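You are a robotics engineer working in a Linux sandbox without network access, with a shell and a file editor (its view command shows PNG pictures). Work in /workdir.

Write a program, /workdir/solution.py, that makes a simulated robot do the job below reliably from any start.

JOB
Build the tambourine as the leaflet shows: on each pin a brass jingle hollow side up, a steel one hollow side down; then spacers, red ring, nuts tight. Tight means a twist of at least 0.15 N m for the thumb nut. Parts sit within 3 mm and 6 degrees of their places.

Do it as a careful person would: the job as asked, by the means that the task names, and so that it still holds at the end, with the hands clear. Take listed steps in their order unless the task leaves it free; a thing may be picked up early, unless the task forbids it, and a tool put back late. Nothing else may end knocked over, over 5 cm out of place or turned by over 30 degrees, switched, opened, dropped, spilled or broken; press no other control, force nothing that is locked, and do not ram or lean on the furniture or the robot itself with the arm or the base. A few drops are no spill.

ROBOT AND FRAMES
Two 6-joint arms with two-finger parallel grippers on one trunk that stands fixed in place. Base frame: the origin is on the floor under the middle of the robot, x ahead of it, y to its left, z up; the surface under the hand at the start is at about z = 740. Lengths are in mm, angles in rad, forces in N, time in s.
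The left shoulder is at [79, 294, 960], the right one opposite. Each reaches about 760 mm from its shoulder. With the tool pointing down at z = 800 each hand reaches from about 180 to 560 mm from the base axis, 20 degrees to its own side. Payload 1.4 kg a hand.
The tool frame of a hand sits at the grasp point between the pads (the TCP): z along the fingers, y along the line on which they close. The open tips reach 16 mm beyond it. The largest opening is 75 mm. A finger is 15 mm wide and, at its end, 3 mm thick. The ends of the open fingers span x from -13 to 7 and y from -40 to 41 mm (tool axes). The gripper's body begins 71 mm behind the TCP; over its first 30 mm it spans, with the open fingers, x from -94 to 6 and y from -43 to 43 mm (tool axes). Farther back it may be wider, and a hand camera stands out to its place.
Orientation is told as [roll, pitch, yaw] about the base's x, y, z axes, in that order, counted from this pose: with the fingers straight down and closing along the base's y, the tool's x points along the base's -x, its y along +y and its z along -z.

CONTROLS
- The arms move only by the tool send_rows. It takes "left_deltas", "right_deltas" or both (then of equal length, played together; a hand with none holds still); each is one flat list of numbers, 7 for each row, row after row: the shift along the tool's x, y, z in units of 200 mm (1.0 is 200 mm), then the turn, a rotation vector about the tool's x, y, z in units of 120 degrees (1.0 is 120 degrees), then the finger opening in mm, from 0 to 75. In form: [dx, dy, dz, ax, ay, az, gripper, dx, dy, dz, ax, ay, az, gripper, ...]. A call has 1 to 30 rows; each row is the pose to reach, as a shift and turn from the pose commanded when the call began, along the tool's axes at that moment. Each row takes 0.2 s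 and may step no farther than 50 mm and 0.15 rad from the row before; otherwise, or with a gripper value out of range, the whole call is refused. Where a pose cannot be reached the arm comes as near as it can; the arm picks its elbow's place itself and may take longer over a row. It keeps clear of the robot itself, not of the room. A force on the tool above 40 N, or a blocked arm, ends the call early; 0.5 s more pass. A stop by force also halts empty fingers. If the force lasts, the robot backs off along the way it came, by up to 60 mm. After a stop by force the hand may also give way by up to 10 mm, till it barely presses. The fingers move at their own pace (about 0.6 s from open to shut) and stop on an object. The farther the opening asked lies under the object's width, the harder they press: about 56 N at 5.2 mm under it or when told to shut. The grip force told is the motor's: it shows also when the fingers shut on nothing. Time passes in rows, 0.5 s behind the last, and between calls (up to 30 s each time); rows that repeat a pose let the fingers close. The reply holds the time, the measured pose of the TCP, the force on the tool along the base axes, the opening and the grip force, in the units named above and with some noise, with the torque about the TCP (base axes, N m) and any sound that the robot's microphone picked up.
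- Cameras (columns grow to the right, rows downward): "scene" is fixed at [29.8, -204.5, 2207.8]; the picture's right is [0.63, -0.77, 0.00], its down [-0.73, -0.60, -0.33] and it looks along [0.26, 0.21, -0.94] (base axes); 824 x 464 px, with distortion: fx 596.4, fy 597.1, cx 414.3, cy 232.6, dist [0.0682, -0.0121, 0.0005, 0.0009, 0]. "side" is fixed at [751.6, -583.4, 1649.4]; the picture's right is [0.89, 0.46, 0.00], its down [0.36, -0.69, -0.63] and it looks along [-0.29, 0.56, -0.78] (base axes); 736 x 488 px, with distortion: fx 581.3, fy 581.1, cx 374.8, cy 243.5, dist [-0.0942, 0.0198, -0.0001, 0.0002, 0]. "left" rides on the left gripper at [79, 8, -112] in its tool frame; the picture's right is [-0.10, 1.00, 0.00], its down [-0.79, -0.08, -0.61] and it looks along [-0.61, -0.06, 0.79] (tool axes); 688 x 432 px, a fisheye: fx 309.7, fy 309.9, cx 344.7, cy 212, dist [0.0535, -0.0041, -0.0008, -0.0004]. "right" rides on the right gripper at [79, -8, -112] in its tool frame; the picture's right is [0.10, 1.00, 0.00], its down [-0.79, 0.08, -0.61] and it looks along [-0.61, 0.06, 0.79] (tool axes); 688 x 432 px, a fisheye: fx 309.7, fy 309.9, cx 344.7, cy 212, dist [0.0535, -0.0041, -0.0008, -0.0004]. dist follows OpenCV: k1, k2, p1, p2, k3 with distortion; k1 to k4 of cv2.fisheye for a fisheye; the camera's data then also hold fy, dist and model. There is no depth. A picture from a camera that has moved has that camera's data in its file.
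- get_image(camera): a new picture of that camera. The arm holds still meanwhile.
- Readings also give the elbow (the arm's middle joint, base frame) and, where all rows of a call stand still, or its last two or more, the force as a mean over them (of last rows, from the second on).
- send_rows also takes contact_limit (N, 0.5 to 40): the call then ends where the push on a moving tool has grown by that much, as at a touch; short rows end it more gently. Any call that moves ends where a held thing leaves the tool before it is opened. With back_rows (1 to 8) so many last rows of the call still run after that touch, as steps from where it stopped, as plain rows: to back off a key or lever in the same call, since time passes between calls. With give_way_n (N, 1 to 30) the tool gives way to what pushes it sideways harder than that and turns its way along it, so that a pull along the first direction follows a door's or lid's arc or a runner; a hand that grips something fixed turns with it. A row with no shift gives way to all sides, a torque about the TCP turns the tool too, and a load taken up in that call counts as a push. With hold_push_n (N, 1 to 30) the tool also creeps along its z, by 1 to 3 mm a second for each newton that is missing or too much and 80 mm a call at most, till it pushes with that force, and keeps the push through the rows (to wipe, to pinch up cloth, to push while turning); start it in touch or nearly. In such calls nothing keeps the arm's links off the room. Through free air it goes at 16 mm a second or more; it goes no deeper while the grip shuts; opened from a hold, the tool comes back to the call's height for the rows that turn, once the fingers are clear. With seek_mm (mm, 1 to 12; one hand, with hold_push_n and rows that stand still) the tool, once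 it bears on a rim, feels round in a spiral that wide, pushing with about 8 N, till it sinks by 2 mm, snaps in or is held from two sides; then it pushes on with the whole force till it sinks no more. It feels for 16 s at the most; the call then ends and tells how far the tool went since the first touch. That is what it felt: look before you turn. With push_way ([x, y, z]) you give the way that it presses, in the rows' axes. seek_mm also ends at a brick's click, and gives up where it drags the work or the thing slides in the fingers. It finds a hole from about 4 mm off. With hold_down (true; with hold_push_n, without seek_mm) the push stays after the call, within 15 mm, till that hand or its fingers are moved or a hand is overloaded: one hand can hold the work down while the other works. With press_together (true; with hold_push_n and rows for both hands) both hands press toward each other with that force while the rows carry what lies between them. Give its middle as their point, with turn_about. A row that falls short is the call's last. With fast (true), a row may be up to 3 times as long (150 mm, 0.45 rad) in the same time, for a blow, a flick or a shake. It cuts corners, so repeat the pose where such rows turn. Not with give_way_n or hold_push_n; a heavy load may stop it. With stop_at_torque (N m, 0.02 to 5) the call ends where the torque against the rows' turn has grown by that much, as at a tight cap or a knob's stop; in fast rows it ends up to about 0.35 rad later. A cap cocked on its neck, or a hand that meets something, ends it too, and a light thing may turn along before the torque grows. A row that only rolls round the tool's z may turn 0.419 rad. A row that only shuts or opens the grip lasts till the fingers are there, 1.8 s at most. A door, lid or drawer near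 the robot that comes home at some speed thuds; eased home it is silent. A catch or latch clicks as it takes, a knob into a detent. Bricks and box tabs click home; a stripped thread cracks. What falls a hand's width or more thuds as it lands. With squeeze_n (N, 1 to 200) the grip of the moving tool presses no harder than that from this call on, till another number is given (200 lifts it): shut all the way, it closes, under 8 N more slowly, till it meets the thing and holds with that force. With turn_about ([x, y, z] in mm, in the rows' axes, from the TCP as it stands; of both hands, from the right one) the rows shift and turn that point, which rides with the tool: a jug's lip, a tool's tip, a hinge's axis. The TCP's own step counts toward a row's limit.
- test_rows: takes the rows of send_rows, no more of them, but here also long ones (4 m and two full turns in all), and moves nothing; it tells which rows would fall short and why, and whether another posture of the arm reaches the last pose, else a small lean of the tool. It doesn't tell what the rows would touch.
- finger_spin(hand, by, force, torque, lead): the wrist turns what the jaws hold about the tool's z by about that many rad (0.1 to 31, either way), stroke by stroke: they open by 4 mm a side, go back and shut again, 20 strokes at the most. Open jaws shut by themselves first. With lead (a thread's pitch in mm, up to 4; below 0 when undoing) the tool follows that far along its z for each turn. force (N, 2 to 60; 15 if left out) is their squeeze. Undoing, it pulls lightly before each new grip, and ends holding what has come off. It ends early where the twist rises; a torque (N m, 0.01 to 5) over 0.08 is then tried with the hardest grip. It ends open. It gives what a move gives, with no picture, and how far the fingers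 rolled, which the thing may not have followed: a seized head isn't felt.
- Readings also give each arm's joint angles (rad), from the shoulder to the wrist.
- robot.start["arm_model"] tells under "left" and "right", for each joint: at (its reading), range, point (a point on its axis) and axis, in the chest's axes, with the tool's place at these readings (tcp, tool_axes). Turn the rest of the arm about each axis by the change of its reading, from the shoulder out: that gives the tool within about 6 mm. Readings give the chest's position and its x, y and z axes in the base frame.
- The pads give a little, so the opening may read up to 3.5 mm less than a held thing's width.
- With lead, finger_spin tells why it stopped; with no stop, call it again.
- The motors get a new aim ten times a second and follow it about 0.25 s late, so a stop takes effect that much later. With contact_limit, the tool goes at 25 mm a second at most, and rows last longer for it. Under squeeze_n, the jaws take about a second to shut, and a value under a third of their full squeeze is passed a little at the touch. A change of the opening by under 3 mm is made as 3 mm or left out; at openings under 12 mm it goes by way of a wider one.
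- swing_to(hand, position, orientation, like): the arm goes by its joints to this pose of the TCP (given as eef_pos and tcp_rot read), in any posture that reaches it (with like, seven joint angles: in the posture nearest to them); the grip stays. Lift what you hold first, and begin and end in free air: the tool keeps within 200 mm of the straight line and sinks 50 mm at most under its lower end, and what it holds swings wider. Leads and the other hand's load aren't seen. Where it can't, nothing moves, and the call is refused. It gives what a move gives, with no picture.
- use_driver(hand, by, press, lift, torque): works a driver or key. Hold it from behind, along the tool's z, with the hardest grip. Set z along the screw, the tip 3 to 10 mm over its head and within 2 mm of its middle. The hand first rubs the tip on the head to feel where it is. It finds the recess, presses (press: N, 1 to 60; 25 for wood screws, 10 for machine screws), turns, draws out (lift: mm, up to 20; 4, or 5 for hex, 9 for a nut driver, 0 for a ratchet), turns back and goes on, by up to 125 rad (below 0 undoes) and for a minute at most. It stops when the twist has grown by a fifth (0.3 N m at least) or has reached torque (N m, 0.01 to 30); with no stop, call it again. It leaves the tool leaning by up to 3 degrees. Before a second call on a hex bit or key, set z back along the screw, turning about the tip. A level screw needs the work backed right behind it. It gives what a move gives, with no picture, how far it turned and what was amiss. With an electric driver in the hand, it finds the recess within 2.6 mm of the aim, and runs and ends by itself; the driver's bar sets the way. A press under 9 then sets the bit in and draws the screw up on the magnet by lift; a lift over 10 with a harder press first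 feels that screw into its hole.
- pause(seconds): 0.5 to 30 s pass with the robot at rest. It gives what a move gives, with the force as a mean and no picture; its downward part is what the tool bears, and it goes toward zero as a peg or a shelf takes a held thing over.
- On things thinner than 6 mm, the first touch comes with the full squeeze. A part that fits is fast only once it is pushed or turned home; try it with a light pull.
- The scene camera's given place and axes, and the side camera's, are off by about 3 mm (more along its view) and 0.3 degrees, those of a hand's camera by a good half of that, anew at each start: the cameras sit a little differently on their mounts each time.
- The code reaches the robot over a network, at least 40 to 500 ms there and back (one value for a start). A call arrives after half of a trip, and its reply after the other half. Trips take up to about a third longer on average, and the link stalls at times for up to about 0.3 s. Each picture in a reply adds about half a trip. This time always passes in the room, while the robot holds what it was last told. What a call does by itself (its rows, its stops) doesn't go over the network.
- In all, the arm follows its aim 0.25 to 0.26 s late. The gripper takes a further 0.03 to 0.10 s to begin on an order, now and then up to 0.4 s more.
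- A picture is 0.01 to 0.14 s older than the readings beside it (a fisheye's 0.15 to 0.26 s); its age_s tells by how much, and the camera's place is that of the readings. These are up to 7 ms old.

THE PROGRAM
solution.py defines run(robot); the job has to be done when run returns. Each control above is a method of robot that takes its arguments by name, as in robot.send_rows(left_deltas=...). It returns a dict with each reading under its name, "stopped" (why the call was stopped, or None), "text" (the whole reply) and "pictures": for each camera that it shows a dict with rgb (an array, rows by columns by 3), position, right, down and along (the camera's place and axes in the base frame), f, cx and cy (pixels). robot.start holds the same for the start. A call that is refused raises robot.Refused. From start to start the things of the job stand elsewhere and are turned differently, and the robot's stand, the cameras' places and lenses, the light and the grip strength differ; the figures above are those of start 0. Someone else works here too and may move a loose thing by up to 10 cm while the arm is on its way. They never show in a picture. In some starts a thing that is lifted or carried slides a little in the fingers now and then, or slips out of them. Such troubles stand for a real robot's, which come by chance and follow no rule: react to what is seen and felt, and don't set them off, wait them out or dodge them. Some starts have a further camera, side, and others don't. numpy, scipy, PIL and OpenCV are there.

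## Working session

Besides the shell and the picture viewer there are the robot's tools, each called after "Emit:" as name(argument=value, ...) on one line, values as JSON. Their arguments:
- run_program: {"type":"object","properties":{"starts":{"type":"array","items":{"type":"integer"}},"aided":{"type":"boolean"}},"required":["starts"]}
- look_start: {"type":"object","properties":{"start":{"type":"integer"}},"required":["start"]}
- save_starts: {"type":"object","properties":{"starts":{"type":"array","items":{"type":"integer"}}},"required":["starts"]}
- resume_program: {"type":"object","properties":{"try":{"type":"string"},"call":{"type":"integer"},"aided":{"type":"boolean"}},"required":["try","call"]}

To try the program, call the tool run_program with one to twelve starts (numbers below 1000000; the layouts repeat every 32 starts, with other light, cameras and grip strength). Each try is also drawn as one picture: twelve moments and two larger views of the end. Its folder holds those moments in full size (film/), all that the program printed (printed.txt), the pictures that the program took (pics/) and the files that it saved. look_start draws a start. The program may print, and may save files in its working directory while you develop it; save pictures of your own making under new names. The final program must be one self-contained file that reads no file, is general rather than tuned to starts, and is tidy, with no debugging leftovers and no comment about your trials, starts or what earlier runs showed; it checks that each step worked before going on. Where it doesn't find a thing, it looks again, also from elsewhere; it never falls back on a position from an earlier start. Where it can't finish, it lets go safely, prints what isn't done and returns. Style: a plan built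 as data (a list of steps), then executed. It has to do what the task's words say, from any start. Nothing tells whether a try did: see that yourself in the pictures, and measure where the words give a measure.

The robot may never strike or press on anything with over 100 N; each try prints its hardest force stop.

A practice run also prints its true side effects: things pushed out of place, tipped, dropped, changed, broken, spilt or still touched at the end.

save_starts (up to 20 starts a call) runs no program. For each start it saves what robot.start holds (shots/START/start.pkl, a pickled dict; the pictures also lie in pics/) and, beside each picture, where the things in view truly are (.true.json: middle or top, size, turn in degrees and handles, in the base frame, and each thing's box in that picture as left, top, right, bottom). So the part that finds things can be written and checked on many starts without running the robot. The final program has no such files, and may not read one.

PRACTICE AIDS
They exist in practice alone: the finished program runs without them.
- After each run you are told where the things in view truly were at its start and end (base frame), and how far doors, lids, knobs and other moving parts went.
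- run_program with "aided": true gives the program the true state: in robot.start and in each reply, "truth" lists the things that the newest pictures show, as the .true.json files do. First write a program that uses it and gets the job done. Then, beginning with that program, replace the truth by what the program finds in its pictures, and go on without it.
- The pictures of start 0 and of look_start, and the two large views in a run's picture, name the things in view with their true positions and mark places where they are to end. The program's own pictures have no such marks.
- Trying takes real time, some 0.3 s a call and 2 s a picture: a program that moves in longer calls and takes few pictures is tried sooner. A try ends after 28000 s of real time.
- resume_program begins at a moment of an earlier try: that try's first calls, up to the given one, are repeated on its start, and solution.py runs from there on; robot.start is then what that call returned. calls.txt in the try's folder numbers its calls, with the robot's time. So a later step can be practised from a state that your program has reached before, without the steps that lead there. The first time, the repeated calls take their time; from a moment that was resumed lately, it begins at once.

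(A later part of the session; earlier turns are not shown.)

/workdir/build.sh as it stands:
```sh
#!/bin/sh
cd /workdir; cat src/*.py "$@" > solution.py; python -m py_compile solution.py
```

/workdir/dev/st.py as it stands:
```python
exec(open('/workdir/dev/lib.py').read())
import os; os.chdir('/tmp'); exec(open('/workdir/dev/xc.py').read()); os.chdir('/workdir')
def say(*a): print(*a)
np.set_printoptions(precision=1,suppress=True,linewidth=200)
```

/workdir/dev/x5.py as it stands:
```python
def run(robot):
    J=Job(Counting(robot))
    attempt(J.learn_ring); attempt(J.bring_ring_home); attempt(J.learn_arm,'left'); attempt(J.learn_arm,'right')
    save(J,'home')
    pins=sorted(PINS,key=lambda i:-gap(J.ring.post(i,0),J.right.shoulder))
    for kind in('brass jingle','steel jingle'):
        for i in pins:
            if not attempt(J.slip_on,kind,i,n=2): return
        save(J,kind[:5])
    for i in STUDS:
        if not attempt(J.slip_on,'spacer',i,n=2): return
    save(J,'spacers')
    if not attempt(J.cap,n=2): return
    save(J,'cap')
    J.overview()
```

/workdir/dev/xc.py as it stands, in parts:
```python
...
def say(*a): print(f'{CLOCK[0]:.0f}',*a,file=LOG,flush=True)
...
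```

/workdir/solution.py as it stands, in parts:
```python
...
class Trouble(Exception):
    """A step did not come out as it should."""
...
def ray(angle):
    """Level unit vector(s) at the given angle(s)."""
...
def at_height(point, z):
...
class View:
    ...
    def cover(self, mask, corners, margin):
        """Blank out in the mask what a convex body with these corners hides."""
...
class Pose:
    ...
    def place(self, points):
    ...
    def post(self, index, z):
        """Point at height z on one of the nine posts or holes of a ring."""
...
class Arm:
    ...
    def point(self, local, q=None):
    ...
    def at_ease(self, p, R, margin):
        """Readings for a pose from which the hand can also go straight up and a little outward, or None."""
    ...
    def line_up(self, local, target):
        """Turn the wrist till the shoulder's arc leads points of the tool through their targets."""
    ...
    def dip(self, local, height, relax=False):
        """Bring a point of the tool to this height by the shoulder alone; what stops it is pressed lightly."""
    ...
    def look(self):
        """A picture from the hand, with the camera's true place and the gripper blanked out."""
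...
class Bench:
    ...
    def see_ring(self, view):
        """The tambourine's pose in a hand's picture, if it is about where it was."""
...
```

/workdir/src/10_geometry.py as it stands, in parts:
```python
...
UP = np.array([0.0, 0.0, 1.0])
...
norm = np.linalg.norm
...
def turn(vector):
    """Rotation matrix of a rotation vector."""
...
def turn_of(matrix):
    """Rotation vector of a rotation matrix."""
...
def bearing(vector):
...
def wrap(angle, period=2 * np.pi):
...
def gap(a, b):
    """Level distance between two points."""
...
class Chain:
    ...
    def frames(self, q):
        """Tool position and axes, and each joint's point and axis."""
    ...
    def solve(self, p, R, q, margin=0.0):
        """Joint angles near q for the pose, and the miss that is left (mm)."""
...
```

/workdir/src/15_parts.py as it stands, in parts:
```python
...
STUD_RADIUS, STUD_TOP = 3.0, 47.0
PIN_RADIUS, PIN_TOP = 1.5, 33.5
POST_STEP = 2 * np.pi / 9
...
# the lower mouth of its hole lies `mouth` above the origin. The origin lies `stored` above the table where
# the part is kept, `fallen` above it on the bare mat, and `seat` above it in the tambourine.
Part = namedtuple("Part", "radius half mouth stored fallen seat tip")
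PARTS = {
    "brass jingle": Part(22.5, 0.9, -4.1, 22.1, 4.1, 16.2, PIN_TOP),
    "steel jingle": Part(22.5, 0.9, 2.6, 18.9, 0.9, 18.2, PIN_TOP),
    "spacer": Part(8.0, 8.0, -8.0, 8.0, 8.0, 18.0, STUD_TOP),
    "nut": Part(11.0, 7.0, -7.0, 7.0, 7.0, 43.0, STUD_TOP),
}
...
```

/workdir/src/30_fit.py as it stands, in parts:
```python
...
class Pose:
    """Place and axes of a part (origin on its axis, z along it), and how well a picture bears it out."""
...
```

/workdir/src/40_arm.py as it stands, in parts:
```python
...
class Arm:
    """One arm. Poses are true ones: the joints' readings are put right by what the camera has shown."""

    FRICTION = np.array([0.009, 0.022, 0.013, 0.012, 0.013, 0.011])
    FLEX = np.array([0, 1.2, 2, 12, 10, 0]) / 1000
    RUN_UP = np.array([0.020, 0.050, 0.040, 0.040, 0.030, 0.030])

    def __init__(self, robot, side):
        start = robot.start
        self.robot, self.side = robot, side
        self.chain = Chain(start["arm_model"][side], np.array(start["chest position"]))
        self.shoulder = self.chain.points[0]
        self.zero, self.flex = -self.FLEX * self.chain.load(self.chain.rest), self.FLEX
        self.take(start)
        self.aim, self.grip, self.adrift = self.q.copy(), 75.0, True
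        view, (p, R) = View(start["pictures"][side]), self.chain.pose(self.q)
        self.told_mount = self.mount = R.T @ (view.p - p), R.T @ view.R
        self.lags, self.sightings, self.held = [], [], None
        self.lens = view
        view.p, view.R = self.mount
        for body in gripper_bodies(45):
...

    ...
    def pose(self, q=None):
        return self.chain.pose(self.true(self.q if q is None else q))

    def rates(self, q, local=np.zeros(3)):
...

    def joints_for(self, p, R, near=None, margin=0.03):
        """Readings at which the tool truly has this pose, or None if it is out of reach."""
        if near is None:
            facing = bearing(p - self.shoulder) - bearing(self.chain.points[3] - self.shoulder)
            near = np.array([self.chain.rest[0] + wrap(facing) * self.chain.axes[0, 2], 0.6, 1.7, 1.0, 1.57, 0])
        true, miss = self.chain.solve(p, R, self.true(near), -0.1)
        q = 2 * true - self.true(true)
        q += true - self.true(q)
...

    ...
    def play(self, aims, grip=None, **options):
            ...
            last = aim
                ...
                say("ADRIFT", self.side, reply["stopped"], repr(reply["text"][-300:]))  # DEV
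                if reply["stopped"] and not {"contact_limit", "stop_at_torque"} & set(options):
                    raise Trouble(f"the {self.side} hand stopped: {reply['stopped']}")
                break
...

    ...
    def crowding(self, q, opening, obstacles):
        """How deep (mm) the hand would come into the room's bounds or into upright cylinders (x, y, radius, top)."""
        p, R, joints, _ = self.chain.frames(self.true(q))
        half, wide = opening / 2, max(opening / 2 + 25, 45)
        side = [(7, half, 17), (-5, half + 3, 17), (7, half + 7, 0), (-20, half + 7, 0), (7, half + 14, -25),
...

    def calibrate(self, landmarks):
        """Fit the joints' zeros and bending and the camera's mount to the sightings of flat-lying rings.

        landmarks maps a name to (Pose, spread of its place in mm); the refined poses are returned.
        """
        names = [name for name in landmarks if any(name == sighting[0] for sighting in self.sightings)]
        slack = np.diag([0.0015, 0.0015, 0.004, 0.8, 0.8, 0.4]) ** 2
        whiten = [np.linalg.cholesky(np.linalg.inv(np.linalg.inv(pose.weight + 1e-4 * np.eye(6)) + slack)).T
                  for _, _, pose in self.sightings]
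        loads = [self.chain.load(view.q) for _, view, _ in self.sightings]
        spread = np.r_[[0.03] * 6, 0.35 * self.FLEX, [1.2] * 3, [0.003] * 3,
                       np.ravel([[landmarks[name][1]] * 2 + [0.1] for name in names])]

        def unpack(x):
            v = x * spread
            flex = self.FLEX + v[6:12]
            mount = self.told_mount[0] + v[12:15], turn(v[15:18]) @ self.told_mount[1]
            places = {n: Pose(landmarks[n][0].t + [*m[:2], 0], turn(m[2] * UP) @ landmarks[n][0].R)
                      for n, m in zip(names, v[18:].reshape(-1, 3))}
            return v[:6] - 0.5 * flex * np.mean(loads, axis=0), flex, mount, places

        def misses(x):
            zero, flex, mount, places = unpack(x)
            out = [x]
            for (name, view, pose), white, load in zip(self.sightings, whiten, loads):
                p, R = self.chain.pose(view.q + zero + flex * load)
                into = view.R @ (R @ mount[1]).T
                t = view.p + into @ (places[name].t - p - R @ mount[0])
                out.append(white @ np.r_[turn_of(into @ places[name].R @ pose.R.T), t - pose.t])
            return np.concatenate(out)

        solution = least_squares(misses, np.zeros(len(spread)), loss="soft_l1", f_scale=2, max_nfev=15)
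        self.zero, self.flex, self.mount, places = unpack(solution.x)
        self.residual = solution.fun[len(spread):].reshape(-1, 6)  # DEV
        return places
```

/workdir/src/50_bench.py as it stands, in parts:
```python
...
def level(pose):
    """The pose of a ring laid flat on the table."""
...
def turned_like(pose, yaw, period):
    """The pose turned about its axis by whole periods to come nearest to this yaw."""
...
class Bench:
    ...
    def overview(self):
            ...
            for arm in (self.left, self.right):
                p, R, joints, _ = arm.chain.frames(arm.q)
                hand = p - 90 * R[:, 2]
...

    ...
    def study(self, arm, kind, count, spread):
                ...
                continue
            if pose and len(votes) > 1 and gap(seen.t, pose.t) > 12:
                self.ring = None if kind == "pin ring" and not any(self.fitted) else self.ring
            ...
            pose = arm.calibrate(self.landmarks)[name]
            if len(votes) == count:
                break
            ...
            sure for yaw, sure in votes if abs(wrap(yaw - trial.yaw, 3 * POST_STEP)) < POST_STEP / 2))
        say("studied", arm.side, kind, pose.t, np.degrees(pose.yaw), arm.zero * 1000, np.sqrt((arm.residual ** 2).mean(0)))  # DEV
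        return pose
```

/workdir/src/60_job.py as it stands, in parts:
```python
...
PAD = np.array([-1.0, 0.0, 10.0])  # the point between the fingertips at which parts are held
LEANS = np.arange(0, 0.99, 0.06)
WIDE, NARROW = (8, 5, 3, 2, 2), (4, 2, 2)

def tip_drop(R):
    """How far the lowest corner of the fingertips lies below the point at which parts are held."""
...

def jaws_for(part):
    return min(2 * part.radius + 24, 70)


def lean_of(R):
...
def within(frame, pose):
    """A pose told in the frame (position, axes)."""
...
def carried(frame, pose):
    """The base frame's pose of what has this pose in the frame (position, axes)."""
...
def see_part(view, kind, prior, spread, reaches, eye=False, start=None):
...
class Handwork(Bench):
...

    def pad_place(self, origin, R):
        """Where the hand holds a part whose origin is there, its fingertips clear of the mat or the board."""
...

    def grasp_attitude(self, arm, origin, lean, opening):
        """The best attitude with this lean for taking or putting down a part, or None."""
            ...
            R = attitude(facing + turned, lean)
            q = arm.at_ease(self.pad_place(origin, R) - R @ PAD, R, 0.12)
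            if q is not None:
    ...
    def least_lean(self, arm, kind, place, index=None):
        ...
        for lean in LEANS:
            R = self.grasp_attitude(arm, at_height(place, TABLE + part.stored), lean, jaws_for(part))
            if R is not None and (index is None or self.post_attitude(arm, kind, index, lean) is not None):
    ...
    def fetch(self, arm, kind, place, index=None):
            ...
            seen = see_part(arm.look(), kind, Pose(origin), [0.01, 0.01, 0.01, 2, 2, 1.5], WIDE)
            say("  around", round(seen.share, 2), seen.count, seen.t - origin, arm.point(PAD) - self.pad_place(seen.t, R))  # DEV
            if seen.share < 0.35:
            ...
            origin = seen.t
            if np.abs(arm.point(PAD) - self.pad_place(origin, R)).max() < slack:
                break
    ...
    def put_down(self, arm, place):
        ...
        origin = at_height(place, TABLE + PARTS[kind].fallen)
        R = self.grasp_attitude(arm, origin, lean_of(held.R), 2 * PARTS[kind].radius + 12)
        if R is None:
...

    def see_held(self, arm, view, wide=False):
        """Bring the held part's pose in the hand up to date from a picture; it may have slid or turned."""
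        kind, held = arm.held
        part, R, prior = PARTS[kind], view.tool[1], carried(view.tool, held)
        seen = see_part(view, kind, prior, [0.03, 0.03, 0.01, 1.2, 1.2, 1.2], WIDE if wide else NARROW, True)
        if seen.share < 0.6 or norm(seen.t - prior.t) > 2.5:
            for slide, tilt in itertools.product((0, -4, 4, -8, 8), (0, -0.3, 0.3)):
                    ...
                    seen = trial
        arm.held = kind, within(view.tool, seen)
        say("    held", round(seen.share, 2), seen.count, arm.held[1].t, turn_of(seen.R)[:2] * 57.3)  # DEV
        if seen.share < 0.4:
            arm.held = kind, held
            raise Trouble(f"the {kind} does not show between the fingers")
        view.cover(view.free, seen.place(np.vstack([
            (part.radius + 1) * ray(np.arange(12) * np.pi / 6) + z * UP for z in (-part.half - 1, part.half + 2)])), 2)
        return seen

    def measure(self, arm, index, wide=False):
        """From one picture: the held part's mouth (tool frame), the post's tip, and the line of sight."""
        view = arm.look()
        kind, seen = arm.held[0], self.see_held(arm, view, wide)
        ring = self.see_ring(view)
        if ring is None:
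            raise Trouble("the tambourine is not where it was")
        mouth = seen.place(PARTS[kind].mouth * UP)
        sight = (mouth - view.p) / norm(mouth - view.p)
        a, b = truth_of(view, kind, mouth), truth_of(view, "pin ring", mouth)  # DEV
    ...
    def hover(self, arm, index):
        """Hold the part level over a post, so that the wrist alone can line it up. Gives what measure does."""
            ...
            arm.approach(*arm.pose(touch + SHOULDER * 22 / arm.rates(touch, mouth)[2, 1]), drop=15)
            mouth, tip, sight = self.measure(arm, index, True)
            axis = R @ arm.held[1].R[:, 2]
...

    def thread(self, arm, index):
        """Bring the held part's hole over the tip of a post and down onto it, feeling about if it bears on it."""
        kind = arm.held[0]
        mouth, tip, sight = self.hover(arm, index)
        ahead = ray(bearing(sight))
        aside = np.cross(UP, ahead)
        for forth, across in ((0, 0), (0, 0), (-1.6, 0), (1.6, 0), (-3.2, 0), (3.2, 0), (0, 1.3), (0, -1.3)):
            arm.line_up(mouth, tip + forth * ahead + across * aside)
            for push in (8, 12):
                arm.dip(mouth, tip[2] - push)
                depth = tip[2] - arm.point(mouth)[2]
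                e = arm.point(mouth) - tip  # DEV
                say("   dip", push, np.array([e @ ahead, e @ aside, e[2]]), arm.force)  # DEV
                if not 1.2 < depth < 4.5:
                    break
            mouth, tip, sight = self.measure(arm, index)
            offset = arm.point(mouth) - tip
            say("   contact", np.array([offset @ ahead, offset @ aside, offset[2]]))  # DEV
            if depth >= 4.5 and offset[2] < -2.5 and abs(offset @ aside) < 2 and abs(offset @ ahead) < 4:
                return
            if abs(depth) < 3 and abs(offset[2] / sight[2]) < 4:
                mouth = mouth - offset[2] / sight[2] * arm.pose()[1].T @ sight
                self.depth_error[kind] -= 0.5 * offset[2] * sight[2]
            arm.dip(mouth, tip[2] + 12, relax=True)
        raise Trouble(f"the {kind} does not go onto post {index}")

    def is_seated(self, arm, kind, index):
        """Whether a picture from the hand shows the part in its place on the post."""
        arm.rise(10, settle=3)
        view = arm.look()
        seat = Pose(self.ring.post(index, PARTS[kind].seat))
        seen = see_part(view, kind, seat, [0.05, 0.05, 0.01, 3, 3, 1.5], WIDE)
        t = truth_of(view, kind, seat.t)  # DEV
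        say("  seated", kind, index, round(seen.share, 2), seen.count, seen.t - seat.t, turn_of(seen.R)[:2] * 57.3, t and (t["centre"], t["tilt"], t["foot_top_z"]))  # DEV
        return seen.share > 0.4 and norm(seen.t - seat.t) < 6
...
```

```bash
cd /workdir && python - <<'E'
import re
s=open('src/40_arm.py').read()
s=s.replace('''    FLEX = np.array([0, 1.2, 2, 12, 10, 0]) / 1000
''','''    FLEX = np.array([0, 0.9, 1.8, 10.5, 8, 0]) / 1000
    ZERO_SPREAD = np.array([0.008, 0.008, 0.008, 0.07, 0.07, 0.07])
''')
s=s.replace('''        self.zero, self.flex = -self.FLEX * self.chain.load(self.chain.rest), self.FLEX
''','''        self.zero, self.flex, self.offset = -self.FLEX * self.chain.load(self.chain.rest), self.FLEX, np.zeros(3)
''')
s=s.replace('''        return self.chain.pose(self.true(self.q if q is None else q))
''','''        p, R = self.chain.pose(self.true(self.q if q is None else q))
        return p + self.offset, R

    def skeleton(self, q):
        """The tool's true position and axes, and the joints' true places."""
        p, R, joints, _ = self.chain.frames(self.true(q))
        return p + self.offset, R, joints + self.offset
''')
s=s.replace('''        if near is None:
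            facing = bearing(p - self.shoulder) - bearing(self.chain.points[3] - self.shoulder)
            near = np.array([self.chain.rest[0] + wrap(facing) * self.chain.axes[0, 2], 0.6, 1.7, 1.0, 1.57, 0])
        true, miss = self.chain.solve(p, R, self.true(near), -0.1)
''','''        near = self.facing(bearing(p - self.shoulder)) if near is None else near
        true, miss = self.chain.solve(p - self.offset, R, self.true(near), -0.2)
''')
s=s.replace('''    def joints_for(self,''','''    def facing(self, heading):
        """An easy posture with the arm pointing this way and the fingers down."""
        more = wrap(heading - bearing(self.chain.points[3] - self.shoulder)) * self.chain.axes[0, 2]
        return np.array([self.chain.rest[0] + more, 0.4, 1.65, 1.09, np.pi / 2, 0])

    def joints_for(self,''')
s=s.replace('''        p, R, joints, _ = self.chain.frames(self.true(q))
        half, wide''','''        p, R, joints = self.skeleton(q)
        half, wide''')
a=s.index('    def calibrate(')
s=s[:a]+'''    def calibrate(self, landmarks):
        """Fit the arm's zeros, bending and place and the camera's mount to the sightings of flat-lying rings.

        landmarks maps a name to (Pose, spread of its place in mm). However far the wrist's zeros are off, the
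        fingertips are read about right in an easy posture. Gives the refined poses and each sighting's misfit.
        """
        names = [name for name in landmarks if any(name == sighting[0] for sighting in self.sightings)]
        slack = np.diag([0.0015, 0.0015, 0.004, 0.8, 0.8, 0.4]) ** 2
        whiten = [np.linalg.cholesky(np.linalg.inv(np.linalg.inv(pose.weight + 1e-4 * np.eye(6)) + slack)).T
                  for _, _, pose in self.sightings]
        easy = self.facing(-0.2 * np.sign(self.shoulder[1]))
        easy_load, *loads = (self.chain.load(q) for q in [easy] + [view.q for _, view, _ in self.sightings])
        spread = np.r_[self.ZERO_SPREAD, 0.35 * self.FLEX, [1.2] * 3, [0.003] * 3, 5, 5, 4,
                       np.ravel([[landmarks[name][1]] * 2 + [0.1] for name in names])]

        def unpack(x):
            v = x * spread
            flex = self.FLEX + v[6:12]
            zero = v[:6] - 0.5 * flex * easy_load
            offset = v[18:21] + self.chain.pose(easy)[0] - self.chain.pose(easy + zero + flex * easy_load)[0]
            mount = self.told_mount[0] + v[12:15], turn(v[15:18]) @ self.told_mount[1]
            places = {n: Pose(landmarks[n][0].t + [*m[:2], 0], turn(m[2] * UP) @ landmarks[n][0].R)
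                      for n, m in zip(names, v[21:].reshape(-1, 3))}
            return zero, flex, offset, mount, places

        def misses(x):
            zero, flex, offset, mount, places = unpack(x)
            out = []
            for (name, view, pose), white, load in zip(self.sightings, whiten, loads):
                p, R = self.chain.pose(view.q + zero + flex * load)
                into = view.R @ (R @ mount[1]).T
                t = view.p + into @ (places[name].t - p - offset - R @ mount[0])
                out.append(white @ np.r_[turn_of(into @ places[name].R @ pose.R.T), t - pose.t])
            return np.array(out)

        x, weights = np.zeros(len(spread)), 1.0
        for _ in range(2):
            x = least_squares(lambda x: np.r_[x, (weights * misses(x)).ravel()], x, max_nfev=6).x
            weights = (1 + (misses(x) / 2.5) ** 2) ** -0.5
        self.zero, self.flex, self.offset, self.mount, places = unpack(x)
        self.x = x  # DEV
        return places, norm(misses(x), axis=1)
'''
open('src/40_arm.py','w').write(s)
E
cat > dev/c4.py <<'E'
exec(open('/workdir/dev/st.py').read())
import time
for run,t0,t1 in (('018_start4',(522,24),(301,30)),('017_start29',(565,192),(361,181)),('018_start28',(450,118),(341,15)),('016_start1',(561,-21),(339,29))):
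    J=load(None,f'runs/{run}/state_home.pkl'); LM=J.landmarks; print(run,t0,t1); ks=sorted(LM)
    a=J.left; S=a.sightings; L={ks[0]:(Pose([*t0,740],LM[ks[0]][0].R),6),ks[1]:(Pose([*t1,740],LM[ks[1]][0].R),30)}
    print(a.chain.pose(a.facing(0.2))[1][:,2])
    for n in (1,2,4,len(S)):
        a.sightings=S[:n]; t=time.time(); pl,m=a.calibrate(L); print(n,[p.t[:2] for p in pl.values()],a.zero*1000,a.offset,m,'maxprior',np.abs(a.x).max().round(1),np.abs(a.x).argmax(),round(time.time()-t,1))
    a=J.right; S=a.sightings; L={ks[2]:(Pose([*t1,740],LM[ks[2]][0].R),3)}
    for n in (1,2,len(S)):
        a.sightings=S[:n]; pl,m=a.calibrate(L); print(n,[p.t[:2] for p in pl.values()],a.zero*1000,a.offset,m,'maxprior',np.abs(a.x).max().round(1),np.abs(a.x).argmax())
E
python dev/c4.py 2>&1 | cut -c1-250
```

```text
018_start4 (522, 24) (301, 30)
[ 0.  0. -1.]
1 [array([518.9,  26.1])] [  -0.6   -4.8   -5.8 -145.3  -31.8   16.6] [-31.6  11.3   2.7] [0.2] maxprior 2.1 3 0.1
2 [array([520.3,  26.4])] [   0.2   -5.2   -4.9 -146.8  -12.    49.5] [-33.    9.6   2.6] [1.6 1.5] maxprior 2.1 3 0.1
4 [array([520.7,  25.6])] [   0.2   -0.6  -12.  -147.1   -4.3   63.6] [-35.    9.8   4.8] [2.  2.9 2.5 1.8] maxprior 2.1 3 0.2
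11 [array([522.2,  25.7]), array([299.9,  30.9])] [   0.7   -8.2   -4.5 -141.4   -2.4   64.8] [-33.6   9.2  -0.5] [1.9 4.3 3.3 4.  3.6 3.  2.1 1.5 1.6 2.1 2.3] maxprior 2.2 14 0.5
1 [array([300.3,  29.3])] [ -1.6  -2.   -3.9 -11.7 -10.   -2. ] [-0.3  0.5 -0.8] [0.3] maxprior 1.0 20
2 [array([300.7,  29.3])] [ -1.   -0.9  -3.5 -11.9  -5.7 -14. ] [-1.4  1.5 -0.2] [0.8 0.5] maxprior 0.9 20
7 [array([300.5,  29.8])] [ -1.3  -2.6 -10.1  -6.1  -4.4 -17.8] [-1.6  0.4 -1.7] [1.6 0.6 2.6 1.7 1.8 1.1 1.7] maxprior 1.9 12
017_start29 (565, 192) (361, 181)
[ 0.  0. -1.]
1 [array([561.8, 191. ])] [ -0.5  -3.8  -4.3 -19.5  -1.8   9.5] [-2.1  2.1  2.3] [0.1] maxprior 0.5 21 0.1
2 [array([563. , 191.1])] [ -0.3  -4.8  -3.  -15.5   7.2  32.5] [-1.6  1.4  2.5] [2.1 1.9] maxprior 1.1 12 0.1
4 [array([563. , 192.3])] [  0.2  -2.8  -2.6 -20.6  11.9  43.3] [-2.8  0.6  3.6] [2.  2.5 1.3 0.6] maxprior 1.7 12 0.2
11 [array([564.1, 192.3]), array([360.7, 179.3])] [  0.4 -12.2   4.8 -15.1  14.7  42.5] [-1.3 -0.2 -0.7] [2.  2.9 1.5 2.4 5.8 1.8 4.3 1.2 1.5 3.1 9.4] maxprior 2.6 12 0.5
1 [array([361.3, 181.5])] [  1.   -2.6  -3.2  68.6  22.  -12.5] [14.9  5.8 -1.6] [0.1] maxprior 0.9 3
2 [array([362.2, 181. ])] [ 3.9 -2.1 -3.5 72.6 42.8 47.3] [13.4  7.3 -1.3] [0.6 0.6] maxprior 1.0 3
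7 [array([361.4, 182. ])] [ 1.6 -3.6 -2.6 71.6 35.3 10.2] [15.6  5.7 -1.4] [2.3 2.3 3.  2.6 1.5 1.5 1.9] maxprior 1.7 15
018_start28 (450, 118) (341, 15)
[ 0.  0. -1.]
1 [array([450.9, 115.8])] [ -0.   -4.   -4.3 -22.6  -6.2  10.5] [-5.5  4.   1.2] [0.1] maxprior 0.4 20 0.1
2 [array([449.5, 116.7])] [ -0.3 -16.4  -3.6  -8.4  -8.7   2.9] [-1.7  2.9 -2. ] [1.6 1.7] maxprior 2.0 12 0.1
4 [array([449.2, 117.5])] [ -0.1 -14.7   0.8 -15.   -1.8  17.4] [-1.8  1.8 -0.6] [1.8 1.7 2.4 1.9] maxprior 2.5 12 0.2
11 [array([448.8, 117.8]), array([340.8,  13.7])] [ -0.1  -6.2   0.4 -24.3   0.4  18.4] [-3.4  1.7  0.5] [3.4 7.2 2.2 2.8 2.8 2.8 3.7 4.2 3.2 3.1 2. ] maxprior 2.8 12 0.5
1 [array([341.2,  15.5])] [  0.5  -4.4  -4.3 -28.6  32.7 -11. ] [-8.3  3.   0.6] [0.1] maxprior 0.5 20
2 [array([341.1,  15.2])] [  0.2  -6.   -4.2 -27.2  33.8  -9. ] [-7.7  3.9  0.4] [0.5 0.5] maxprior 0.7 12
7 [array([341. ,  15.3])] [ -0.   -5.2  -2.1 -33.9  32.7 -11.7] [-8.7  3.3  1.1] [1.2 1.6 1.2 1.2 1.  2.1 2.2] maxprior 1.6 16
016_start1 (561, -21) (339, 29)
[ 0.  0. -1.]
1 [array([558.7, -20.9])] [ -1.   -3.   -4.2 -31.8 -21.3  16.4] [-4.9  5.3  1.1] [0.1] maxprior 0.6 20 0.1
2 [array([558.7, -21.9])] [ -1.3  -5.5  -4.4 -27.2 -25.3  11.7] [-3.9  6.1 -0.2] [1.8 1.5] maxprior 0.7 12 0.1
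4 [array([559.1, -21.2])] [ -0.8  -6.   -6.8 -24.1 -19.7  26.4] [-4.1  5.4 -0.5] [2.3 1.8 2.2 1.9] maxprior 1.4 9 0.1
11 [array([559.6, -21.2]), array([337.8,  30.2])] [ -0.6  -4.9  -5.7 -23.8 -18.   29.3] [-4.7  5.4 -2.5] [1.4 3.3 2.8 3.  4.4 3.3 4.3 2.  2.3 2.  2.7] maxprior 1.4 7 0.4
1 [array([339.2,  28.8])] [  0.4  -2.4  -4.2 -15.3 -15.5   1.1] [-3.3 -2.9  0.4] [0.1] maxprior 0.7 20
2 [array([339. ,  28.4])] [ -0.   -5.4  -6.   -8.8 -11.6  28.3] [-1.9 -2.  -1.8] [0.9 0.7] maxprior 0.8 20
7 [array([338.6,  29. ])] [ -0.8  -4.4  -4.7 -17.6  -9.4  -0.8] [-2.5 -2.   0. ] [0.9 2.1 1.9 1.2 0.9 2.1 4.9] maxprior 1.6 15
```

```bash
cd /workdir && cat dev/r2.py; grep -nE "STEP|held|dip|contact|TROUBLE|seated" runs/018_start4/log.txt | sed -n 45,110p | cut -c1-150
```

```text
exec(open('/workdir/dev/r1.py').read().split("if __name__")[0])
run=sys.argv[1]; R=recs(run); sel=[int(a) for a in sys.argv[2:]]; ims=[]
for k,r in enumerate(R):
    if 'jingle' not in r['kind']: continue
    v=recview(run,r); p,T=v.tool; kind=r['kind']; old=P(r['seen'])
    loc=T.T@(old.t-p)*[1,0,1]; prior=Pose(p+T@loc)
    s=fit(v,part_outline(kind),EDGES[kind],prior,[.03,.03,.01,1.5,1.5,1.5],(8,5,3,2,2),extra=lambda v,q:eye_marks(v,q,EYES[kind]))
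    h=EYES[kind]
    m=eye_marks(v,s,h,3.); d=(m[0][1][0]-v.pixels(s.place(h*UP))) if m else None
    g=P(r['ring']); e=None
    if r['a'] and r['b']:
        e=(s.t-g.t)-(np.array(r['a']['centre'])-at_height(r['b']['centre'],740)); sight=s.t-v.p; hh=ray(bearing(sight)); e=np.array([e@hh,e@np.cross(UP,hh),e[2]])
    print(k,kind[:5],round(s.share,2),s.count,T.T@(s.t-p),'tilt',(turn_of(s.R)[:2]*57.3).round(),'eye',d,'err',e,round(np.degrees(np.arccos(-sight[2]/norm(sight)))))
    if k in sel: r['seen']=dict(t=s.t,R=s.R); ims.append(show(run,r,4,(80,56)))
if ims:
    if len(ims)%2: ims.append(0*ims[0])
    cv2.imwrite('/tmp/a.png',np.vstack([np.hstack(ims[k:k+2]) for k in range(0,len(ims),2)]))
173:482    dip 8 [-2.7 -0.2 -0.9] [-1.3 -0.5  9.7]
174:482     held 0.69 49 [-1.  -0.4 12.3] [2.8 0.8]
176:482    contact [-2.   0.2 -1. ]
180:490    dip 8 [ 3.8 -1.6  5.5] [-0.6 -0.2  1.3]
181:490     held 0.63 45 [-1.2 -0.2 12.6] [ 4.8 -0.2]
183:490    contact [ 3.2 -1.8  3.8]
185:496    dip 8 [-3.7  0.4 -1.8] [-1.2 -1.   9.2]
186:497    dip 12 [-3.9  0.5 -1.9] [ 0.3 -0.8 10.7]
187:497     held 0.76 54 [-1.2 -0.2 12.5] [1.7 0.9]
189:497    contact [-3.4  0.3 -0.9]
199:504    dip 8 [2.1 0.3 1.8] [ 0.2 -1.4  0.5]
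200:504     held 0.72 51 [-1.3 -0.2 12.7] [4.9 2. ]
202:504    contact [2.  0.7 0.3]
207:516    dip 8 [ 0.   3.1 -1.5] [-1.2 -2.1  7.4]
208:518    dip 12 [ 0.   3.  -1.8] [ 0.1 -0.5 10.6]
209:518     held 0.77 55 [-1.3 -0.1 12.7] [2.8 2.4]
211:518    contact [ 0.1  2.5 -0.8]
216:530    dip 8 [ -1.3   1.2 -11.1] [ 0.5 -0.2  1. ]
217:530     held 0.86 60 [-1.1 -0.4 12.2] [2.4 3.8]
219:530    contact [ -0.7   0.6 -11.4]
220:537   seated brass jingle 5 0.93 110 [ 0.1 -0.6  1.1] [-1.2 -0.4] ([221.0, -9.0, 755.0], 0, [752.0, 757.0])
222:537 STEP slip_on ('steel jingle', 1) 0 call 240
229:569     held 0.94 44 [-1.1 -0.  14.1] [-1.9 -2.8]
233:574    dip 8 [-0.3  1.8 -8.5] [-1.8 -1.7  0.7]
234:574     held 0.49 23 [-0.8 -0.2 14. ] [-0.5  2.2]
236:574    contact [-0.   0.9 -8. ]
237:581   seated steel jingle 1 0.65 65 [0.5 0.4 2.2] [ 0.3 -0.6] ([362.0, 92.0, 760.0], 0, [757.0, 763.0])
238:581 STEP slip_on ('steel jingle', 2) 0 call 261
243:603 TROUBLE the fingers missed the steel jingle
244:603 STEP slip_on ('steel jingle', 2) 1 call 269
250:622     held 0.77 33 [-2.3  0.  13.5] [ 2.9 -0.3]
254:627    dip 8 [ 0.3 -1.5 -8.4] [-1.2 -2.4 -0.3]
255:627     held 0.67 24 [-5.6  1.9 11. ] [ 5.7 15. ]
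257:627    contact [ 4.8 -0.5 -6.7]
259:633    dip 8 [-0.4  0.9  1.3] [-0.1 -1.   3.8]
260:633     held 0.67 24 [-5.7  2.  11. ] [ 5.8 16.5]
262:633    contact [0.3 0.3 1.3]
267:645    dip 8 [-2.   0.6  0.7] [-0.7 -1.9  5.1]
268:645     held 0.64 23 [-5.9  2.2 10.9] [ 5.7 17.4]
270:645    contact [-2.2  1.5  2.1]
272:651    dip 8 [ 1.9 -0.2 -0.9] [1.5 1.4 5.8]
273:651     held 0.65 24 [-6.   2.4 10.9] [ 4.9 16.3]
275:651    contact [ 1.5 -0.2  0.4]
278:660    dip 8 [-3.6  0.8  1.3] [ 0.9 -1.5  4.6]
279:660     held 0.64 23 [-6.   2.3 10.9] [ 5.3 18.2]
281:660    contact [-3.8  0.7  1.5]
283:666    dip 8 [ 2.8 -0.1 -1.3] [-1.8 -2.4  3.1]
284:667    dip 12 [ 3.2 -0.2 -1.7] [-1.4 -2.5  5. ]
285:667     held 0.68 25 [-6.2  2.4 10.9] [ 3.8 16.4]
287:667    contact [ 2.5  0.1 -1. ]
289:673    dip 8 [-0.5  1.3  0.6] [-1.1 -2.   2.9]
290:673     held 0.68 25 [-6.3  2.5 10.9] [ 3.8 17. ]
292:673    contact [0.3 1.3 0.4]
297:686    dip 8 [ 0.5 -1.  -0.1] [-1.1 -2.2  3.8]
298:686     held 0.68 25 [-6.3  2.6 10.9] [ 3.3 16.7]
300:686    contact [ 1.3 -1.1 -0.2]
301:688 TROUBLE the steel jingle does not go onto post 2
```

```bash
cd /workdir && python - <<'E'
s=open('src/40_arm.py').read()
s=s.replace("[1.2] * 3, [0.003] * 3, 5, 5, 4,","[1.6] * 3, [0.003] * 3, 5, 5, 4,")
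s=s.replace('''                if reply["stopped"] and not {"contact_limit", "stop_at_torque"} & set(options):
''','''                if "left the tool" in (reply["stopped"] or ""):
                    self.held = None
                if reply["stopped"] and not {"contact_limit", "stop_at_torque"} & set(options):
''')
open('src/40_arm.py','w').write(s)

s=open('src/50_bench.py').read()
s=s.replace("p, R, joints, _ = arm.chain.frames(arm.q)","p, R, joints = arm.skeleton(arm.q)")
a=s.index("            if pose and len(votes) > 1 and gap(seen.t, pose.t) > 12:")
b=s.index("            if len(votes) == count:")
s=s[:a]+'''            self.landmarks.setdefault(name, (Pose(place, level(seen).R), spread))
            votes.append((seen.yaw, sure))
            arm.sightings.append((name, view, turned_like(seen, self.landmarks[name][0].yaw, POST_STEP)))
            places, misfits = arm.calibrate(self.landmarks)
            pose = places[name]
            say("   misfits", misfits, pose.t - place)  # DEV
            if misfits.max() > 16 or gap(pose.t, place) > 10 + 3 * spread:
                del arm.sightings[-len(votes):]
                arm.calibrate(self.landmarks)
                votes = []
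                break
'''+s[b:]
s=s.replace("arm.zero * 1000, np.sqrt((arm.residual ** 2).mean(0)))","arm.zero * 1000, arm.offset)")
open('src/50_bench.py','w').write(s)

s=open('src/40_arm.py').read()
s=s.replace("        return places, norm(misses(x), axis=1)","        return places, norm(misses(x), axis=1)")
s=s.replace("            return np.array(out)\n\n        x, weights","            return np.reshape(out, (-1, 6))\n\n        x, weights")
s=s.replace("        self.x = x  # DEV\n","")
open('src/40_arm.py','w').write(s)
E
grep -rh "left the tool" runs/*/log.txt runs/*/calls.txt | head -3 | cut -c1-400
```

```text
418 ADRIFT right stopped in row 4 (right hand): the held thing left the tool; the commanded pose is now the measured one "t_elbow: [184.9, -145.0, 1154.0]\nright joints allow a turn about the tool's z of: [4.014, -0.175]\nchest position: [0.1, -0.0, 960.1]\nchest axes: [[1.0, 0.0, 0.0], [0.0, 1.0, 0.0], [0.0, 0.0, 1.0]]\nstopped in row 4 (right hand): the held thing left the tool; the commanded po
418 TROUBLE the right hand stopped: stopped in row 4 (right hand): the held thing left the tool; the commanded pose is now the measured one
447 ADRIFT right stopped in row 1 (right hand): the held thing left the tool; the commanded pose is now the measured one "ht_elbow: [302.1, -192.8, 1059.9]\nright joints allow a turn about the tool's z of: [2.094, -2.094]\nchest position: [0.1, 0.1, 960.0]\nchest axes: [[1.0, 0.0, 0.0], [0.0, 1.0, 0.0], [0.0, 0.0, 1.0]]\nstopped in row 1 (right hand): the held thing left the tool; the commanded po
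```

```bash
cd /workdir && python - <<'E'
s=open('src/15_parts.py').read()
s=s.replace('''# the part is kept, `fallen` above it on the bare mat, and `seat` above it in the tambourine.
Part = namedtuple("Part", "radius half mouth stored fallen seat tip")''','''# the part is kept, `fallen` above it on the bare mat, and `seat` above it in the tambourine. Where it is kept,
# the fingertips may reach `room` below the origin. `tip` is the height of the post that it goes on.
Part = namedtuple("Part", "radius half mouth stored fallen seat room tip")''')
s=s.replace("22.1, 4.1, 16.2, PIN_TOP","22.1, 4.1, 16.2, 10.5, PIN_TOP").replace("18.9, 0.9, 18.2, PIN_TOP","18.9, 0.9, 18.2, 8.0, PIN_TOP")
s=s.replace("8.0, 8.0, 18.0, STUD_TOP","8.0, 8.0, 18.0, 5.0, STUD_TOP").replace("7.0, 7.0, 43.0, STUD_TOP","7.0, 7.0, 43.0, 4.0, STUD_TOP")
open('src/15_parts.py','w').write(s)

s=open('src/60_job.py').read()
a=s.index("    def pad_place("); b=s.index("    def grasp_attitude(")
s=s[:a]+s[b:]
s=s.replace('''def jaws_for(part):''','''def hand_at(part, origin, R):
    """The tool's place for holding a part that lies with its origin there, the fingertips clear of the ground."""
    return origin + max(0.0, tip_drop(R) - part.room) * UP - R @ PAD


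def jaws_for(part):''')
s=s.replace("def grasp_attitude(self, arm, origin, lean, opening):","def grasp_attitude(self, arm, part, origin, lean, opening):")
s=s.replace("arm.at_ease(self.pad_place(origin, R) - R @ PAD, R, 0.12)","arm.at_ease(hand_at(part, origin, R), R, 0.12)")
s=s.replace("self.grasp_attitude(arm, at_height(","self.grasp_attitude(arm, part, at_height(")
s=s.replace("self.grasp_attitude(arm, origin, lean_of(held.R)","self.grasp_attitude(arm, PARTS[kind], origin, lean_of(held.R)")
s=s.replace("self.pad_place(origin, R) - R @ PAD","hand_at(part, origin, R)")
s=s.replace("arm.point(PAD) - self.pad_place(seen.t, R)","arm.pose()[0] - hand_at(part, seen.t, R)")
s=s.replace("np.abs(arm.point(PAD) - self.pad_place(origin, R)).max()","np.abs(arm.pose()[0] - hand_at(part, origin, R)).max()")

# measuring without refitting the held part
s=s.replace('''    def see_held(self, arm, view, wide=False):
        """Bring the held part's pose in the hand up to date from a picture; it may have slid or turned."""
        kind, held = arm.held
        part, R, prior = PARTS[kind], view.tool[1], carried(view.tool, held)
        seen = see_part(view, kind, prior, [0.03, 0.03, 0.01, 1.2, 1.2, 1.2], WIDE if wide else NARROW, True)
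''','''    def see_held(self, arm, view):
        """Bring the held part's pose in the hand up to date from a picture; it may have slid or turned."""
        kind, held = arm.held
        R, prior = view.tool[1], carried(view.tool, held)
        seen = see_part(view, kind, prior, [0.03, 0.03, 0.01, 1.2, 1.2, 1.2], WIDE, True)
''')
s=s.replace('''        arm.held = kind, within(view.tool, seen)
        say("    held", round(seen.share, 2), seen.count, arm.held[1].t, turn_of(seen.R)[:2] * 57.3)  # DEV
        if seen.share < 0.4:
            arm.held = kind, held
            raise Trouble(f"the {kind} does not show between the fingers")
        view.cover(view.free, seen.place(np.vstack([
            (part.radius + 1) * ray(np.arange(12) * np.pi / 6) + z * UP for z in (-part.half - 1, part.half + 2)])), 2)
        return seen

    def measure(self, arm, index, wide=False):
        """From one picture: the held part's mouth (tool frame), the post's tip, and the line of sight."""
        view = arm.look()
        kind, seen = arm.held[0], self.see_held(arm, view, wide)
        ring = self.see_ring(view)
        if ring is None:
            raise Trouble("the tambourine is not where it was")
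        mouth = seen.place(PARTS[kind].mouth * UP)
''','''        say("    held", round(seen.share, 2), seen.count, within(view.tool, seen).t, turn_of(seen.R)[:2] * 57.3)  # DEV
        if seen.share < 0.4:
            raise Trouble(f"the {kind} does not show between the fingers")
        arm.held = kind, within(view.tool, seen)

    def ring_past(self, arm, view):
        """The tambourine's pose from a picture in which the held part hides some of it."""
        part, held = PARTS[arm.held[0]], carried(view.tool, arm.held[1])
        view.cover(view.free, held.place(np.vstack([
            (part.radius + 1) * ray(np.arange(12) * np.pi / 6) + z * UP for z in (-part.half - 1, part.half + 2)])), 2)
        ring = self.see_ring(view)
        if ring is None:
            raise Trouble("the tambourine is not where it was")
        return ring

    def measure(self, arm, index):
        """From one picture: the held part's mouth (tool frame), the post's tip, and the line of sight."""
        view = arm.look()
        self.see_held(arm, view)
        kind, seen, ring = arm.held[0], carried(view.tool, arm.held[1]), self.ring_past(arm, view)
        mouth = seen.place(PARTS[kind].mouth * UP)
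''')
s=s.replace("self.measure(arm, index, True)","self.measure(arm, index)")
a=s.index("    def thread("); b=s.index("    def is_seated(")
s=s[:a]+'''    def thread(self, arm, index):
        """Bring the held part's hole over the tip of a post and down onto it, feeling about if it bears on it."""
        kind, sunk = arm.held[0], False
        mouth, tip, sight = self.hover(arm, index)
        ahead = ray(bearing(sight))
        aside = np.cross(UP, ahead)
        for forth, across in PECKS:
            arm.line_up(mouth, tip + forth * ahead + across * aside)
            for push in (8, 12):
                arm.dip(mouth, tip[2] - push)
                e = arm.point(mouth) - tip  # DEV
                say("   dip", push, np.array([e @ ahead, e @ aside, e[2]]), arm.force)  # DEV
                if not 1.2 < tip[2] - arm.point(mouth)[2] < 4.5:
                    break
            view = arm.look()
            expected = carried(view.tool, arm.held[1])
            seen = see_part(view, kind, expected, [0.02, 0.02, 0.01, 0.7, 0.7, 0.7], (3, 2, 2))
            offset = arm.point(mouth) - self.ring_past(arm, view).post(index, PARTS[kind].tip)
            say("   contact", np.array([offset @ ahead, offset @ aside, offset[2]]), round(seen.share, 2), seen.t - expected.t)  # DEV
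            if offset[2] < -4 and abs(offset @ aside) < 2.5 and abs(offset @ ahead) < 4:
                if sunk or (seen.share > 0.4 and norm(seen.t - expected.t) < 1.8):
                    return
                sunk = True
            elif abs(offset[2] / sight[2]) < 4:
                self.depth_error[kind] -= 0.5 * offset[2] * sight[2]
            arm.dip(mouth, tip[2] + 14, relax=True)
            before = mouth
            mouth, tip, sight = self.measure(arm, index)
            sunk &= norm(mouth - before) < 1.5
            if arm.pose()[1][2] @ arm.held[1].R[:, 2] < np.cos(0.14):
                mouth, tip, sight = self.hover(arm, index)
        raise Trouble(f"the {kind} does not go onto post {index}")

'''+s[b:]
s=s.replace("WIDE, NARROW = (8, 5, 3, 2, 2), (4, 2, 2)","WIDE = 8, 5, 3, 2, 2\nPECKS = (0, 0), (0, 0), (0, 0), (-1.6, 0), (1.6, 0), (-3.2, 0), (3.2, 0), (0, 1.3), (0, -1.3)")
open('src/60_job.py','w').write(s)
E
./build.sh dev/xc.py dev/x5.py; grep -n "NARROW\|pad_place" solution.py
```

```text
(no output)
```

Emit:
run_program(starts=[4,28], aided=true)

```text
start 4: the program ran to its end; ended at 747 s after 330 calls; force stops 0; side effects: tb steel5 is still touched; picture: runs/019_start4/film.png
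truly, at the start (base frame, mm): pin ring middle [522.0, 24.0, 763.0], turned -92.0 degrees; top ring middle [572.0, 277.0, 745.0], turned -81.0 degrees; brass jingle middle [342.0, -173.0, 761.0], turned -92.0 degrees; steel jingle middle [498.0, -178.0, 761.0], turned -92.0 degrees; brass jingle middle [340.0, -251.0, 761.0], turned -92.0 degrees; steel jingle middle [496.0, -256.0, 761.0], turned -92.0 degrees; brass jingle middle [337.0, -329.0, 761.0], turned -92.0 degrees; steel jingle middle [493.0, -334.0, 761.0], turned -92.0 degrees; brass jingle middle [420.0, -175.0, 761.0], turned -92.0 degrees; steel jingle middle [576.0, -180.0, 761.0], turned -92.0 degrees; brass jingle middle [418.0, -253.0, 761.0], turned -92.0 degrees; steel jingle middle [574.0, -258.0, 761.0], turned -92.0 degrees; brass jingle middle [415.0, -331.0, 761.0], turned -92.0 degrees; steel jingle middle [571.0, -336.0, 761.0], turned -92.0 degrees; spacer middle [364.0, 61.0, 748.0], turned -10.0 degrees; spacer middle [348.0, -51.0, 748.0], turned 53.0 degrees
truly, at the end (base frame, mm): pin ring middle [329.0, 28.0, 763.0], turned -76.0 degrees; top ring middle [572.0, 277.0, 745.0], turned -81.0 degrees; brass jingle middle [407.0, -11.0, 755.0], turned -13.0 degrees; steel jingle middle [407.0, -11.0, 760.0], turned -8.0 degrees; brass jingle middle [322.0, 116.0, 755.0], turned -146.0 degrees; steel jingle middle [322.0, 115.0, 760.0], turned -137.0 degrees; brass jingle middle [380.0, 99.0, 755.0], turned -141.0 degrees; steel jingle middle [380.0, 99.0, 760.0], turned -143.0 degrees; brass jingle middle [255.0, -21.0, 755.0], turned -17.0 degrees; steel jingle middle [575.0, -180.0, 761.0], turned -92.0 degrees; brass jingle middle [241.0, 38.0, 755.0], turned 49.0 degrees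; steel jingle middle [247.0, 44.0, 797.0], turned 34.0 degrees; brass jingle middle [364.0, -53.0, 755.0], turned -127.0 degrees; steel jingle middle [364.0, -52.0, 760.0], turned 130.0 degrees; spacer middle [358.0, 185.0, 748.0], turned 5.0 degrees; spacer middle [416.0, 166.0, 748.0], turned 131.0 degrees

start 28: the program ran to its end; ended at 562 s after 265 calls; force stops 0; side effects: none; picture: runs/019_start28/film.png
truly, at the start (base frame, mm): pin ring middle [450.0, 118.0, 763.0], turned -90.0 degrees; top ring middle [605.0, 392.0, 745.0], turned 2.0 degrees; brass jingle middle [423.0, -121.0, 761.0], turned -70.0 degrees; steel jingle middle [569.0, -68.0, 761.0], turned -70.0 degrees; brass jingle middle [449.0, -194.0, 761.0], turned -70.0 degrees; steel jingle middle [596.0, -142.0, 761.0], turned -70.0 degrees; brass jingle middle [475.0, -268.0, 761.0], turned -70.0 degrees; steel jingle middle [622.0, -215.0, 761.0], turned -70.0 degrees; brass jingle middle [496.0, -95.0, 761.0], turned -70.0 degrees; steel jingle middle [643.0, -42.0, 761.0], turned -70.0 degrees; brass jingle middle [522.0, -168.0, 761.0], turned -70.0 degrees; steel jingle middle [669.0, -116.0, 761.0], turned -70.0 degrees; brass jingle middle [548.0, -242.0, 761.0], turned -70.0 degrees; steel jingle middle [695.0, -189.0, 761.0], turned -70.0 degrees; spacer middle [659.0, 220.0, 748.0], turned -109.0 degrees; spacer middle [607.0, 131.0, 748.0], turned -130.0 degrees
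truly, at the end (base frame, mm): pin ring middle [339.0, 17.0, 763.0], turned -83.0 degrees; top ring middle [605.0, 392.0, 745.0], turned 2.0 degrees; brass jingle middle [343.0, 105.0, 755.0], turned -140.0 degrees; steel jingle middle [344.0, 105.0, 760.0], turned -138.0 degrees; brass jingle middle [398.0, 81.0, 755.0], turned -143.0 degrees; steel jingle middle [399.0, 82.0, 760.0], turned 42.0 degrees; brass jingle middle [413.0, -31.0, 755.0], turned 26.0 degrees; steel jingle middle [414.0, -31.0, 760.0], turned 22.0 degrees; brass jingle middle [366.0, -67.0, 755.0], turned -23.0 degrees; steel jingle middle [666.0, -35.0, 761.0], turned -61.0 degrees; brass jingle middle [253.0, 36.0, 755.0], turned -51.0 degrees; steel jingle middle [690.0, -109.0, 761.0], turned -55.0 degrees; brass jingle middle [261.0, -24.0, 755.0], turned -61.0 degrees; steel jingle middle [714.0, -183.0, 761.0], turned -71.0 degrees; spacer middle [659.0, 220.0, 748.0], turned -109.0 degrees; spacer middle [607.0, 131.0, 748.0], turned -130.0 degrees
```

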